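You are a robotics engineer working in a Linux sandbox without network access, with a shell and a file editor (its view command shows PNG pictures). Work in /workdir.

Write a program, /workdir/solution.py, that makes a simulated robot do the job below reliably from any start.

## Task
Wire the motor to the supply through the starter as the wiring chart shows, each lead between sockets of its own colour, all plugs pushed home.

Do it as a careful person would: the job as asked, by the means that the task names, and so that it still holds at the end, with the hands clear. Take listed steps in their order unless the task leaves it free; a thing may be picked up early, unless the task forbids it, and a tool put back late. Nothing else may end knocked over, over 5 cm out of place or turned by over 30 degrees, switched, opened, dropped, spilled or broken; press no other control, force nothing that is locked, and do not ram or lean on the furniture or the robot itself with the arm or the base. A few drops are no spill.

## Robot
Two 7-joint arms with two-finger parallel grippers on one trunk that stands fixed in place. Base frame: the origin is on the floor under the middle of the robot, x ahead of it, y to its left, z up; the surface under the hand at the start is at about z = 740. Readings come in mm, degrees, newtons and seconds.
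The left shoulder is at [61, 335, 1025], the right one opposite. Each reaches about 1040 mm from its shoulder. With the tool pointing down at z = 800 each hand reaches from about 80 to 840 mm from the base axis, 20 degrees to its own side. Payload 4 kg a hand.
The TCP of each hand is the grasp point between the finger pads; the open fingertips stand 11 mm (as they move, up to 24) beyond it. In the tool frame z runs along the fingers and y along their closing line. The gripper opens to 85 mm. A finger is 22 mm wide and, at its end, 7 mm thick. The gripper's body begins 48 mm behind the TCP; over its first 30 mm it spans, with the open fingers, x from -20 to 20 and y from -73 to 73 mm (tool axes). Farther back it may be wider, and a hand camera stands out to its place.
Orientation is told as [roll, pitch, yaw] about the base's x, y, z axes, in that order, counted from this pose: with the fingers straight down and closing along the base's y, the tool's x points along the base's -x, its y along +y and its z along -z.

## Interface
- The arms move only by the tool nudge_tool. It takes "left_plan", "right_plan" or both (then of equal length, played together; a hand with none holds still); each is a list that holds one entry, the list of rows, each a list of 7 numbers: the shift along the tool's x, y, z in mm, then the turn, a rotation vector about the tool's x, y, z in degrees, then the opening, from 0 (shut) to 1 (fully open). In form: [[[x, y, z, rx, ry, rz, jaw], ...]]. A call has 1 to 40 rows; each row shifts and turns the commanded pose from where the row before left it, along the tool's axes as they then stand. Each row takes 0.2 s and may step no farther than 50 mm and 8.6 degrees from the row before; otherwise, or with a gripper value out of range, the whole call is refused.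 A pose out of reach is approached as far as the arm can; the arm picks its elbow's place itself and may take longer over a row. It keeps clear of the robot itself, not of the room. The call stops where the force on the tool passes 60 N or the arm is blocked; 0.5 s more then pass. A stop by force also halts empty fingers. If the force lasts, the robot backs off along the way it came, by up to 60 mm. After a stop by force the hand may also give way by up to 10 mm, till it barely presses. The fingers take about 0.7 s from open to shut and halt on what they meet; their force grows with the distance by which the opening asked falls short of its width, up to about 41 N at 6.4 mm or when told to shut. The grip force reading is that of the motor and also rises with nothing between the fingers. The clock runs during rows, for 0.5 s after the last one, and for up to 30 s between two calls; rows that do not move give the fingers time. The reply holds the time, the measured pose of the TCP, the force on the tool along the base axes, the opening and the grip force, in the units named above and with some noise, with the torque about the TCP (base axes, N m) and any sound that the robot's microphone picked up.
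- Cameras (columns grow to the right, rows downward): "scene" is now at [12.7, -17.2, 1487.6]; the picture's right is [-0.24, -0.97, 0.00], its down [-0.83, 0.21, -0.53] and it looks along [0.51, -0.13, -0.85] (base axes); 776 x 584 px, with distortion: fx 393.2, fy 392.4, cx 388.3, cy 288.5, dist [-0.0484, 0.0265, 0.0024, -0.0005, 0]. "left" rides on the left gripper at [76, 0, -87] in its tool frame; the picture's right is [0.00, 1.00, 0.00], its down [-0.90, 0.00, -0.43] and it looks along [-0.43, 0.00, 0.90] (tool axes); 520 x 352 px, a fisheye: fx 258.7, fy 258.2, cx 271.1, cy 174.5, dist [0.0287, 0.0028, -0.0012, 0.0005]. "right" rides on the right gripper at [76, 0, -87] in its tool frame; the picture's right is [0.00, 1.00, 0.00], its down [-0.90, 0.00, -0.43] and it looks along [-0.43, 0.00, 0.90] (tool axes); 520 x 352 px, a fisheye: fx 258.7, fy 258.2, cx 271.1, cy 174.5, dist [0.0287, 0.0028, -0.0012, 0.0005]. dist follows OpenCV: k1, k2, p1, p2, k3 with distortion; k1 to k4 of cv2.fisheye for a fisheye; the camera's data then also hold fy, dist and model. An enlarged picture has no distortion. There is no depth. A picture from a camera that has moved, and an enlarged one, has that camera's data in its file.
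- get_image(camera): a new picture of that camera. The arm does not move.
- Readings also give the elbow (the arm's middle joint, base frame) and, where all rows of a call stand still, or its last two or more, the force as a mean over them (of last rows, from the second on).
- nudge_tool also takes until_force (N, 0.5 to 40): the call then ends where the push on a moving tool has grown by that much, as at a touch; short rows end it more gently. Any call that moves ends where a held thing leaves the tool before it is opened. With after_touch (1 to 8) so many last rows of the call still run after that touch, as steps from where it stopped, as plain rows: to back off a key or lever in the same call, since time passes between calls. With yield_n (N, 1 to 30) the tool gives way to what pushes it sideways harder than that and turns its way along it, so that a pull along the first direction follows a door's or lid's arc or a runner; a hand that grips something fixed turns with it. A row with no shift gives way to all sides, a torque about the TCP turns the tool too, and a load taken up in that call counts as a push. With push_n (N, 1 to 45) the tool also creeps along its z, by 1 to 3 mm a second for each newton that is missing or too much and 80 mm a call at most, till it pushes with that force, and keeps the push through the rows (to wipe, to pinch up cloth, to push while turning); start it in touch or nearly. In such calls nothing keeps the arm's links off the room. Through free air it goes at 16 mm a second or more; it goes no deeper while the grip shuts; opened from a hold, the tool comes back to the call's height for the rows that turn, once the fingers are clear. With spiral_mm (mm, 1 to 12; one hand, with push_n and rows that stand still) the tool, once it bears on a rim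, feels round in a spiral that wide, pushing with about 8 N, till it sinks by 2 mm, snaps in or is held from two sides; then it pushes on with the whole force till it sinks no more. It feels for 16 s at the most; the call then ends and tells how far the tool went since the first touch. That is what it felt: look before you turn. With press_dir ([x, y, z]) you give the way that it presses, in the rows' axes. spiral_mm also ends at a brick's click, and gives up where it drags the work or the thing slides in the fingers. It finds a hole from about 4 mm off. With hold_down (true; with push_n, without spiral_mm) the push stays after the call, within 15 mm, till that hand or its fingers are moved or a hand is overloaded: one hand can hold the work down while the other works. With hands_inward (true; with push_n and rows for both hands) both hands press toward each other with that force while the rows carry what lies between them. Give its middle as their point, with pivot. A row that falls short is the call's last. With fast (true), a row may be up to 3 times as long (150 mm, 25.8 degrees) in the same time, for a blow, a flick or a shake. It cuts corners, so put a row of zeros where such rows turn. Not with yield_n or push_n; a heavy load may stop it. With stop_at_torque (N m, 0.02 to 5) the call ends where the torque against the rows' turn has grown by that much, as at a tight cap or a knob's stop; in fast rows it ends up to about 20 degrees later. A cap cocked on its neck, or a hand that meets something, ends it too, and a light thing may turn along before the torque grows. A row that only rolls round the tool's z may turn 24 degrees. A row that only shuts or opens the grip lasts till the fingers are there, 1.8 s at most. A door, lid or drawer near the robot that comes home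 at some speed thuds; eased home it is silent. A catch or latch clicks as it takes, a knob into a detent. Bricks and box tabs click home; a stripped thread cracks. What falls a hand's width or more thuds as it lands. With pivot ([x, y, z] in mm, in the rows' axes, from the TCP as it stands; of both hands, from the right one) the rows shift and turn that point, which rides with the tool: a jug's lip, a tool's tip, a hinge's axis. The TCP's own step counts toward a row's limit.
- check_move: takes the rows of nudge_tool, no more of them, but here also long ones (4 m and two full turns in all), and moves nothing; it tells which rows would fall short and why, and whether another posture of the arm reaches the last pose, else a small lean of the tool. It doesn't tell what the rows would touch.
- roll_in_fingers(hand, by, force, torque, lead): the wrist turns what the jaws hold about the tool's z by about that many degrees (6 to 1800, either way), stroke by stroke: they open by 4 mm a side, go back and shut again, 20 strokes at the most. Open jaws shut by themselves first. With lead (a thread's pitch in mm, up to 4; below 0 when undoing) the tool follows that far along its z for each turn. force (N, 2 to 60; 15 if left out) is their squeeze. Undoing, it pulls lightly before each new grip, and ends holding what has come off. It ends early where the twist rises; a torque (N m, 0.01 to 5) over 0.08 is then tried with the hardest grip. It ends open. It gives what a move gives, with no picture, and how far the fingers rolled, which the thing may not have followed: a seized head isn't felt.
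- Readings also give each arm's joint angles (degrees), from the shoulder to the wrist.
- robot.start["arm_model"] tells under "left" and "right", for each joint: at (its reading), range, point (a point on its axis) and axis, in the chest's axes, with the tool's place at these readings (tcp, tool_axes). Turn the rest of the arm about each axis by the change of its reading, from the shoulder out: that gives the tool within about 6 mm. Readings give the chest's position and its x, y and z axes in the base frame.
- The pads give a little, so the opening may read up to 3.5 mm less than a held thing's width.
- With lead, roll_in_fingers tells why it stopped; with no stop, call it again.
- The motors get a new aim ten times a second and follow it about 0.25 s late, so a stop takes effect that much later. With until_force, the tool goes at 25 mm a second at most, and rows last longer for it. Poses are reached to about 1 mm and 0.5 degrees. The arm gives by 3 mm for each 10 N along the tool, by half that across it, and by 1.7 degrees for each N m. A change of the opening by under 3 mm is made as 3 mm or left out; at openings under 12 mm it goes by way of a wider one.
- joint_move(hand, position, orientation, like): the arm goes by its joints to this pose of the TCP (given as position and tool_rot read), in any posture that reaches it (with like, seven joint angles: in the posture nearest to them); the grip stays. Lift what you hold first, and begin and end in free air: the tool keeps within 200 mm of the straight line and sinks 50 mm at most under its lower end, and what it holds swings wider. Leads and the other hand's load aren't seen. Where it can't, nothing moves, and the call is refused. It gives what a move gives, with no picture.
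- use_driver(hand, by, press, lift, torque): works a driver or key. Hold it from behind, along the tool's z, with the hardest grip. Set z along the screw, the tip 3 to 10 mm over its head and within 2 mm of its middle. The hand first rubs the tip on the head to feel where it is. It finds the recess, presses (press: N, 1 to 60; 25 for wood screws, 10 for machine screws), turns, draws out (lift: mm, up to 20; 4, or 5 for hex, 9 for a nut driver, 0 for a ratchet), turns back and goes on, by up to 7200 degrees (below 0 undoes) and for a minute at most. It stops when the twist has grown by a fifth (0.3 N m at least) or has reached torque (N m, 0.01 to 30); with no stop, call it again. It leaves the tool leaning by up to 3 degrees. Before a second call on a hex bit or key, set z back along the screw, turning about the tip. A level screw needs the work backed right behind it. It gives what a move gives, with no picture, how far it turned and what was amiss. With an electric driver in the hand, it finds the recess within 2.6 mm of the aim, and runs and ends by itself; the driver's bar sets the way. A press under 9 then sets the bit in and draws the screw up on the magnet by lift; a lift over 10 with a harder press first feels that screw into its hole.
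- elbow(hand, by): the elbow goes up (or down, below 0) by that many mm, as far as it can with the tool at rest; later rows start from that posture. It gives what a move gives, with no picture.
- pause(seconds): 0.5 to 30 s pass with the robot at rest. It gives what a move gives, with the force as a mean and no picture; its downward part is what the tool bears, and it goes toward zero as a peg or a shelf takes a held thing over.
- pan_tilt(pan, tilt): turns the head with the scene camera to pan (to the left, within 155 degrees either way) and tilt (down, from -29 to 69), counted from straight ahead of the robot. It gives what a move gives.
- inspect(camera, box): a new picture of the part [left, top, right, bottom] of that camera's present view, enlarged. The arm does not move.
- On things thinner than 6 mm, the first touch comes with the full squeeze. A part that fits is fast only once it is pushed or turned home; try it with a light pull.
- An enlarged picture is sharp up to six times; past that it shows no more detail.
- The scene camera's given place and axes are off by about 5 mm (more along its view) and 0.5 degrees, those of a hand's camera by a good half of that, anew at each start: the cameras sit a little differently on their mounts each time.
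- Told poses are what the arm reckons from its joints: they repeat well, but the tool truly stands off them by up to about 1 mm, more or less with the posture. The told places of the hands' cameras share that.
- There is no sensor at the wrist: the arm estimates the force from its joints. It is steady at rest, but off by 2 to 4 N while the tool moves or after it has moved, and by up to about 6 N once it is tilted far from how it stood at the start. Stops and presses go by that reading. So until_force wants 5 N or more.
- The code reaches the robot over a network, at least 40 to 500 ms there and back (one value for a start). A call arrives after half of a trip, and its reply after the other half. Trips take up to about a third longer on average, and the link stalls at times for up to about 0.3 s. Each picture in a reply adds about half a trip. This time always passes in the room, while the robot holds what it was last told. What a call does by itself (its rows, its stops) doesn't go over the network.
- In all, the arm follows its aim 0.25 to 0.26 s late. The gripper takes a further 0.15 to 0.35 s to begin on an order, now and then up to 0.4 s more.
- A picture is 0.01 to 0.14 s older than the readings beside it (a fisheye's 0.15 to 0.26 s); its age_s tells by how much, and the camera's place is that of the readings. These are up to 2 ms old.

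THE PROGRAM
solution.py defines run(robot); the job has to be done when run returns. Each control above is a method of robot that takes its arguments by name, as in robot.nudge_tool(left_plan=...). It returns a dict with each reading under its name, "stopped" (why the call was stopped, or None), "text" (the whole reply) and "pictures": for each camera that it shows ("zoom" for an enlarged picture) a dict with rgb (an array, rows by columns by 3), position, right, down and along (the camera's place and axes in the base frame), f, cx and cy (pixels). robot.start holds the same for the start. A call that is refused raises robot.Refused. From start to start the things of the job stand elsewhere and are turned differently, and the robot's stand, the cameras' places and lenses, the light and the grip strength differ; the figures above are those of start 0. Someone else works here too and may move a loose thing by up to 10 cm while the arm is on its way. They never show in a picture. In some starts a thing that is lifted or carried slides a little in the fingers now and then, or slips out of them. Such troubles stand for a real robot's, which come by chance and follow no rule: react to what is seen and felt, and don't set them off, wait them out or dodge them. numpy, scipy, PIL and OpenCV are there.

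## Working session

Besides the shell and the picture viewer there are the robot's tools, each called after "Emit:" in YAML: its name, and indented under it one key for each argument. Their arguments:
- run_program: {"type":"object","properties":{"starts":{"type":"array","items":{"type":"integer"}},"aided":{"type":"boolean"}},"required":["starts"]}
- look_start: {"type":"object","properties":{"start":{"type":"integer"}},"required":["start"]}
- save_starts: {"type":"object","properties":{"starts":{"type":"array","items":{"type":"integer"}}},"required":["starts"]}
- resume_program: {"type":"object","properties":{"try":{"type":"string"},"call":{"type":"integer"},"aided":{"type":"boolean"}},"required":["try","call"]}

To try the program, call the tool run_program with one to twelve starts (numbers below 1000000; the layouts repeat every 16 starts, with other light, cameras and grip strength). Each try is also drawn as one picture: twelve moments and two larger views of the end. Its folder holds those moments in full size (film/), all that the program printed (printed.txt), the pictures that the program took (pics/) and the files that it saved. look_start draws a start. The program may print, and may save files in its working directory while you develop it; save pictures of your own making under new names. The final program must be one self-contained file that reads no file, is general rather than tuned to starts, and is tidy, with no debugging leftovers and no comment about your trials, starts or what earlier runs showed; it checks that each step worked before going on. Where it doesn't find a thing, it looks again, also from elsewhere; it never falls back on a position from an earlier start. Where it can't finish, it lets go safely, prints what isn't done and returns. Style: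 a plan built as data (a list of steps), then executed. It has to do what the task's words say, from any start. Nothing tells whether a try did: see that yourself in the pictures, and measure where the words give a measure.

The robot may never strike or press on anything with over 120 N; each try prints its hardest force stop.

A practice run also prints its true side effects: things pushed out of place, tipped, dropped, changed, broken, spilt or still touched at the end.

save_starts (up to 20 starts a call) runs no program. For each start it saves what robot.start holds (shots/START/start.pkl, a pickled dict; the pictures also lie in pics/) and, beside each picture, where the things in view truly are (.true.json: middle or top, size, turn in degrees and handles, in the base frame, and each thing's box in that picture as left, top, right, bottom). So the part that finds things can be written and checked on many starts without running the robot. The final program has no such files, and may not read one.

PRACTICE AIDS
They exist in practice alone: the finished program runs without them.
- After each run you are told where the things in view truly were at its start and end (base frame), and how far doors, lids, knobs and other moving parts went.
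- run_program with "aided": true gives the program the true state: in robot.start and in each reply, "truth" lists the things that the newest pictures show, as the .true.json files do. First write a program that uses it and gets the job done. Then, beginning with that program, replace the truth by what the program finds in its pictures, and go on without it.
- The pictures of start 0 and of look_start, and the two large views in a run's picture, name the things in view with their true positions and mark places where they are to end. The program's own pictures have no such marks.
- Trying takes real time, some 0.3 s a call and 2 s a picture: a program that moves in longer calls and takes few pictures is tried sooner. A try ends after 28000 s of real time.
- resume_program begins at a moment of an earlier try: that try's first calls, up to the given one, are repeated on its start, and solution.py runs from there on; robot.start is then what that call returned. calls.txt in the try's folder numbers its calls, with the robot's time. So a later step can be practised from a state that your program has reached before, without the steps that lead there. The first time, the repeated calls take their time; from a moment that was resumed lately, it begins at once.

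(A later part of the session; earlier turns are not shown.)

```bash
cd /workdir && sed -n 1,140p solution.py
```

```text
"""Wires a motor to its supply through a starter with eight patch leads.

Places are in mm in the bench frame: the origin is on the table top under
socket L1, x runs into the panels, y to the left and z up.
"""
from dataclasses import dataclass

import cv2
import numpy as np
from scipy.optimize import least_squares, minimize
from scipy.spatial.transform import Rotation

# ------------------------------------------------------------------ the job

CHART = [('2', 'U'), ('4', 'V'), ('6', 'W'), ('L1', '1'), ('L3', '5'), ('N', 'A2'), ('L2', '3'), ('C', 'A1')]
SOCKETS = {  # name: (place in the row, colour)
    'L1': (0, 'yellow'), 'L2': (1, 'green'), 'L3': (2, 'red'), 'N': (3, 'blue'), 'C': (4, 'black'),
    '1': (6, 'yellow'), '3': (7, 'green'), '5': (8, 'red'), 'A2': (9, 'blue'), 'A1': (10, 'black'),
    '2': (11, 'yellow'), '4': (12, 'green'), '6': (13, 'red'),
    'U': (15, 'yellow'), 'V': (16, 'green'), 'W': (17, 'red'),
}
HUES = {'red': 0, 'yellow': 47, 'green': 140, 'blue': 222}
COLOURS = (*HUES, 'black')
SIDES = {'left': 1, 'right': -1}

TABLE_Z = 740.0
SOCKET_PITCH, SOCKET_Z, RING_RADIUS = 36.0, 45.0, 9.1
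PLUG_RADIUS, PLUG_TIP, PLUG_HOME = 7.0, 25.5, 17.2
PLUG_SHAPE = (  # shroud, body and strain relief as rims: (along the axis from the middle, radius)
    ((9.5, 3.8), (24.8, 3.8), (25.5, 3.2)),
    ((-26, 4.8), (-22.3, 6.6), (7.5, 6.6), (9.5, 5.4)),
    ((-35.8, 2.75), (-26, 3.8)))
X, Y, Z = np.eye(3)


class Trouble(Exception):
    """A step that could not be done."""


def unit(v):
    return v / np.linalg.norm(v, axis=-1, keepdims=True)


def heading(yaw):
    """The level unit vector(s) at this yaw in degrees."""
    a = np.radians(yaw)
    return np.stack([np.cos(a), np.sin(a), np.zeros_like(a)], -1)


def turn(axis, degrees):
    return Rotation.from_rotvec(np.multiply(axis, degrees), degrees=True).as_matrix()


def wrap(degrees):
    return (degrees + 180) % 360 - 180


def grid(*ranges):
    """All points of a grid, as an array [..., len(ranges)]."""
    return np.stack(np.meshgrid(*ranges, indexing='ij'), -1).astype(float)


def nominal(name):
    """Where a socket's mouth belongs in the row."""
    return np.array([0, -SOCKET_PITCH * SOCKETS[name][0], SOCKET_Z])


def seat(name):
    """Where the middle of a plug is that is pushed home in a socket."""
    return nominal(name) + (PLUG_HOME - PLUG_TIP) * X


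@dataclass
class Frame:
    """An origin and three axes (the columns), told in an outer frame."""
    origin: np.ndarray
    axes: np.ndarray

    def inward(self, points):
        return (np.asarray(points, float) - self.origin) @ self.axes

    def outward(self, points):
        return np.asarray(points, float) @ self.axes.T + self.origin


BASE = Frame(np.zeros(3), np.eye(3))


# ------------------------------------------------------------------ cameras

class View:
    """A picture and its camera, told in a given frame.

    fix corrects the camera's mount: a shift (mm) and a turn (degrees) in its own axes.
    """

    def __init__(self, picture, frame=BASE, fix=np.zeros(6)):
        self.rgb = picture['rgb']
        u, _, v = np.linalg.svd(np.array([picture[k] for k in ('right', 'down', 'along')], float))
        told = u @ v @ frame.axes
        self.position = frame.inward(picture['position']) + fix[:3] @ told
        self.axes = turn(fix[3:], 1).T @ told
        self.focal = np.array([picture['f'], picture.get('fy', picture['f'])])
        self.middle = np.array([picture['cx'], picture['cy']])
        self.model = picture.get('model')
        self.dist = picture.get('dist')

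    def project(self, points):
        seen = (np.asarray(points, float) - self.position) @ self.axes.T
        n = seen[..., :2] / np.maximum(seen[..., 2:], 1e-3)
        r2 = (n ** 2).sum(-1, keepdims=True)
        if self.model == 'fisheye':
            r = np.sqrt(r2) + 1e-12
            angle = np.arctan(r)
            n = n * angle * np.polyval([*self.dist[::-1], 1], angle ** 2) / r
        elif self.dist is not None:
            k1, k2, p1, p2, k3 = self.dist
            x, y = n[..., :1], n[..., 1:]
            n = n * (1 + r2 * (k1 + r2 * (k2 + r2 * k3))) + np.concatenate(
                [2 * p1 * x * y + p2 * (r2 + 2 * x * x), p1 * (r2 + 2 * y * y) + 2 * p2 * x * y], -1)
        return n * self.focal + self.middle

    def shows(self, points, margin=1):
        pixels = self.project(points)
        return ((pixels >= margin) & (pixels < np.array(self.rgb.shape[1::-1]) - margin)).all(-1)

    def sample(self, image, points):
        """What an image of this view holds at a 2-D array of points."""
        pixels = self.project(points).astype(np.float32)
        return cv2.remap(image, pixels, None, cv2.INTER_LINEAR, borderMode=cv2.BORDER_REPLICATE)

    def box(self, points):
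        """The part of the picture that holds the points."""
        pixels = self.project(points).reshape(-1, 2)
        pixels = np.clip(pixels, 0, np.array(self.rgb.shape[1::-1]) - 1)
        return [int(v) for v in (*pixels.min(0), *pixels.max(0))]

    def onto(self, point, normal, level):
        """Slides a point along its line of sight to the plane point . normal = level."""
        ray = point - self.position
```

View /workdir/tmp/a.png

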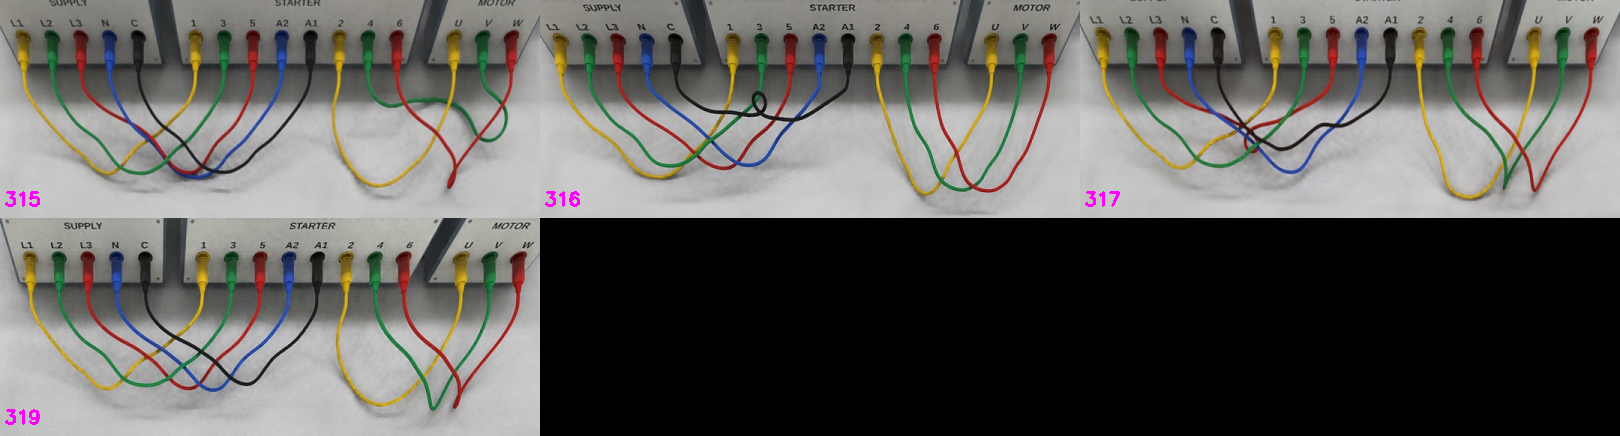

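```bash
cd /workdir && for d in runs/047_start*; do echo "== $d"; cat $d/printed.txt | tail -12; done; grep -nE "open\(|imwrite|np\.save|pickle|truth|#dev" solution.py; tail -60 solution.py
```

```text
== runs/047_start315
6 to W: the plug slipped out of the fingers; looking again
All eight leads are plugged in and home.
== runs/047_start316
4 to V: the plug slipped out of the fingers; looking again
C to A1: the plug slipped out of the fingers; looking again
C to A1: the plug slipped out of the fingers; looking again
C to A1: the black plug has slid in the fingers; looking again
All eight leads are plugged in and home.
== runs/047_start317
N to A2: the plug slipped out of the fingers; looking again
All eight leads are plugged in and home.
== runs/047_start319
L2 to 3: the plug slipped out of the fingers; looking again
All eight leads are plugged in and home.
        """Joins two sockets with a lead, after taking away the leads that it would cover."""
        colour = SOCKETS[ends[0]][1]
        left, right = (nominal(name)[1] for name in ends)
        # A lead that no hand can take straight to its sockets is first laid where both hands reach.
        relay = np.clip((left + right) / 2, *(self.bench.inward([500, y, 0])[1] for y in (-100, 100)))
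        for attempt in range(14):
            filled, empty = [n for n in ends if n in self.map.filled], [n for n in ends if n not in self.map.filled]
            if not empty:
                return
            self.checked.clear()
            covered = [p for p in self.map.plugs if p.colour != colour and attempt < 7
                       and right - 30 < p.middle[1] < left + 30 and p.middle[0] < 0]
            try:
                self.search(colour)
                wanted = self.map.loose(colour)
                awkward = [plug for plug in wanted if self.awkward(plug)]
                if filled:
                    if awkward or not self.finish_lead(*empty, *filled):
                        self.restart_lead(*filled, *empty)
                elif not (self.park(covered) or self.park(awkward, relay)
                          or self.start_lead(ends, wanted) or self.park(wanted, relay)):
                    raise Trouble(f'no {colour} lead is seen that can be taken')
            except Trouble as trouble:
                print(f'{ends[0]} to {ends[1]}: {trouble}; looking again')
                self.let_go()
            self.survey()
        if not self.map.filled.issuperset(ends):
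            raise Trouble(f'{ends[0]} and {ends[1]} could not be joined')

    def check(self, name):
        """Makes sure that the plug in a socket is still home."""
        if name in self.checked:
            return
        above = seat(name) + 60 * Z
        arm, other = sorted(self.arms.values(), key=lambda a: a.strain(above, (0, 10, 0)) + abs(a.bearing(above)) / 20)
        other.rest()
        self.settle(arm, name, name in self.home)
        self.checked.add(name)


ROUND = [*[('connect', *ends) for ends in CHART], *[('check', name) for name in SOCKETS], ('survey',)]
PLAN = [
    ('find_sockets',), ('calibrate', 'left'), ('calibrate', 'right'), ('survey',),
    *ROUND,
    *ROUND,  # does only what is still or again open
]


def run(robot):
    wiring = Wiring(robot)
    for step, *arguments in PLAN:
        try:
            getattr(wiring, step)(*arguments)
        except (Trouble, robot.Refused) as trouble:
            print(f'Not done: {step} {" ".join(arguments)}: {trouble}')
            wiring.let_go()
            if wiring.map is None:
                return
    missing = [name for name in SOCKETS if name not in wiring.map.filled & wiring.home]
    print(f'No plug is home in: {", ".join(missing)}' if missing else 'All eight leads are plugged in and home.')
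```

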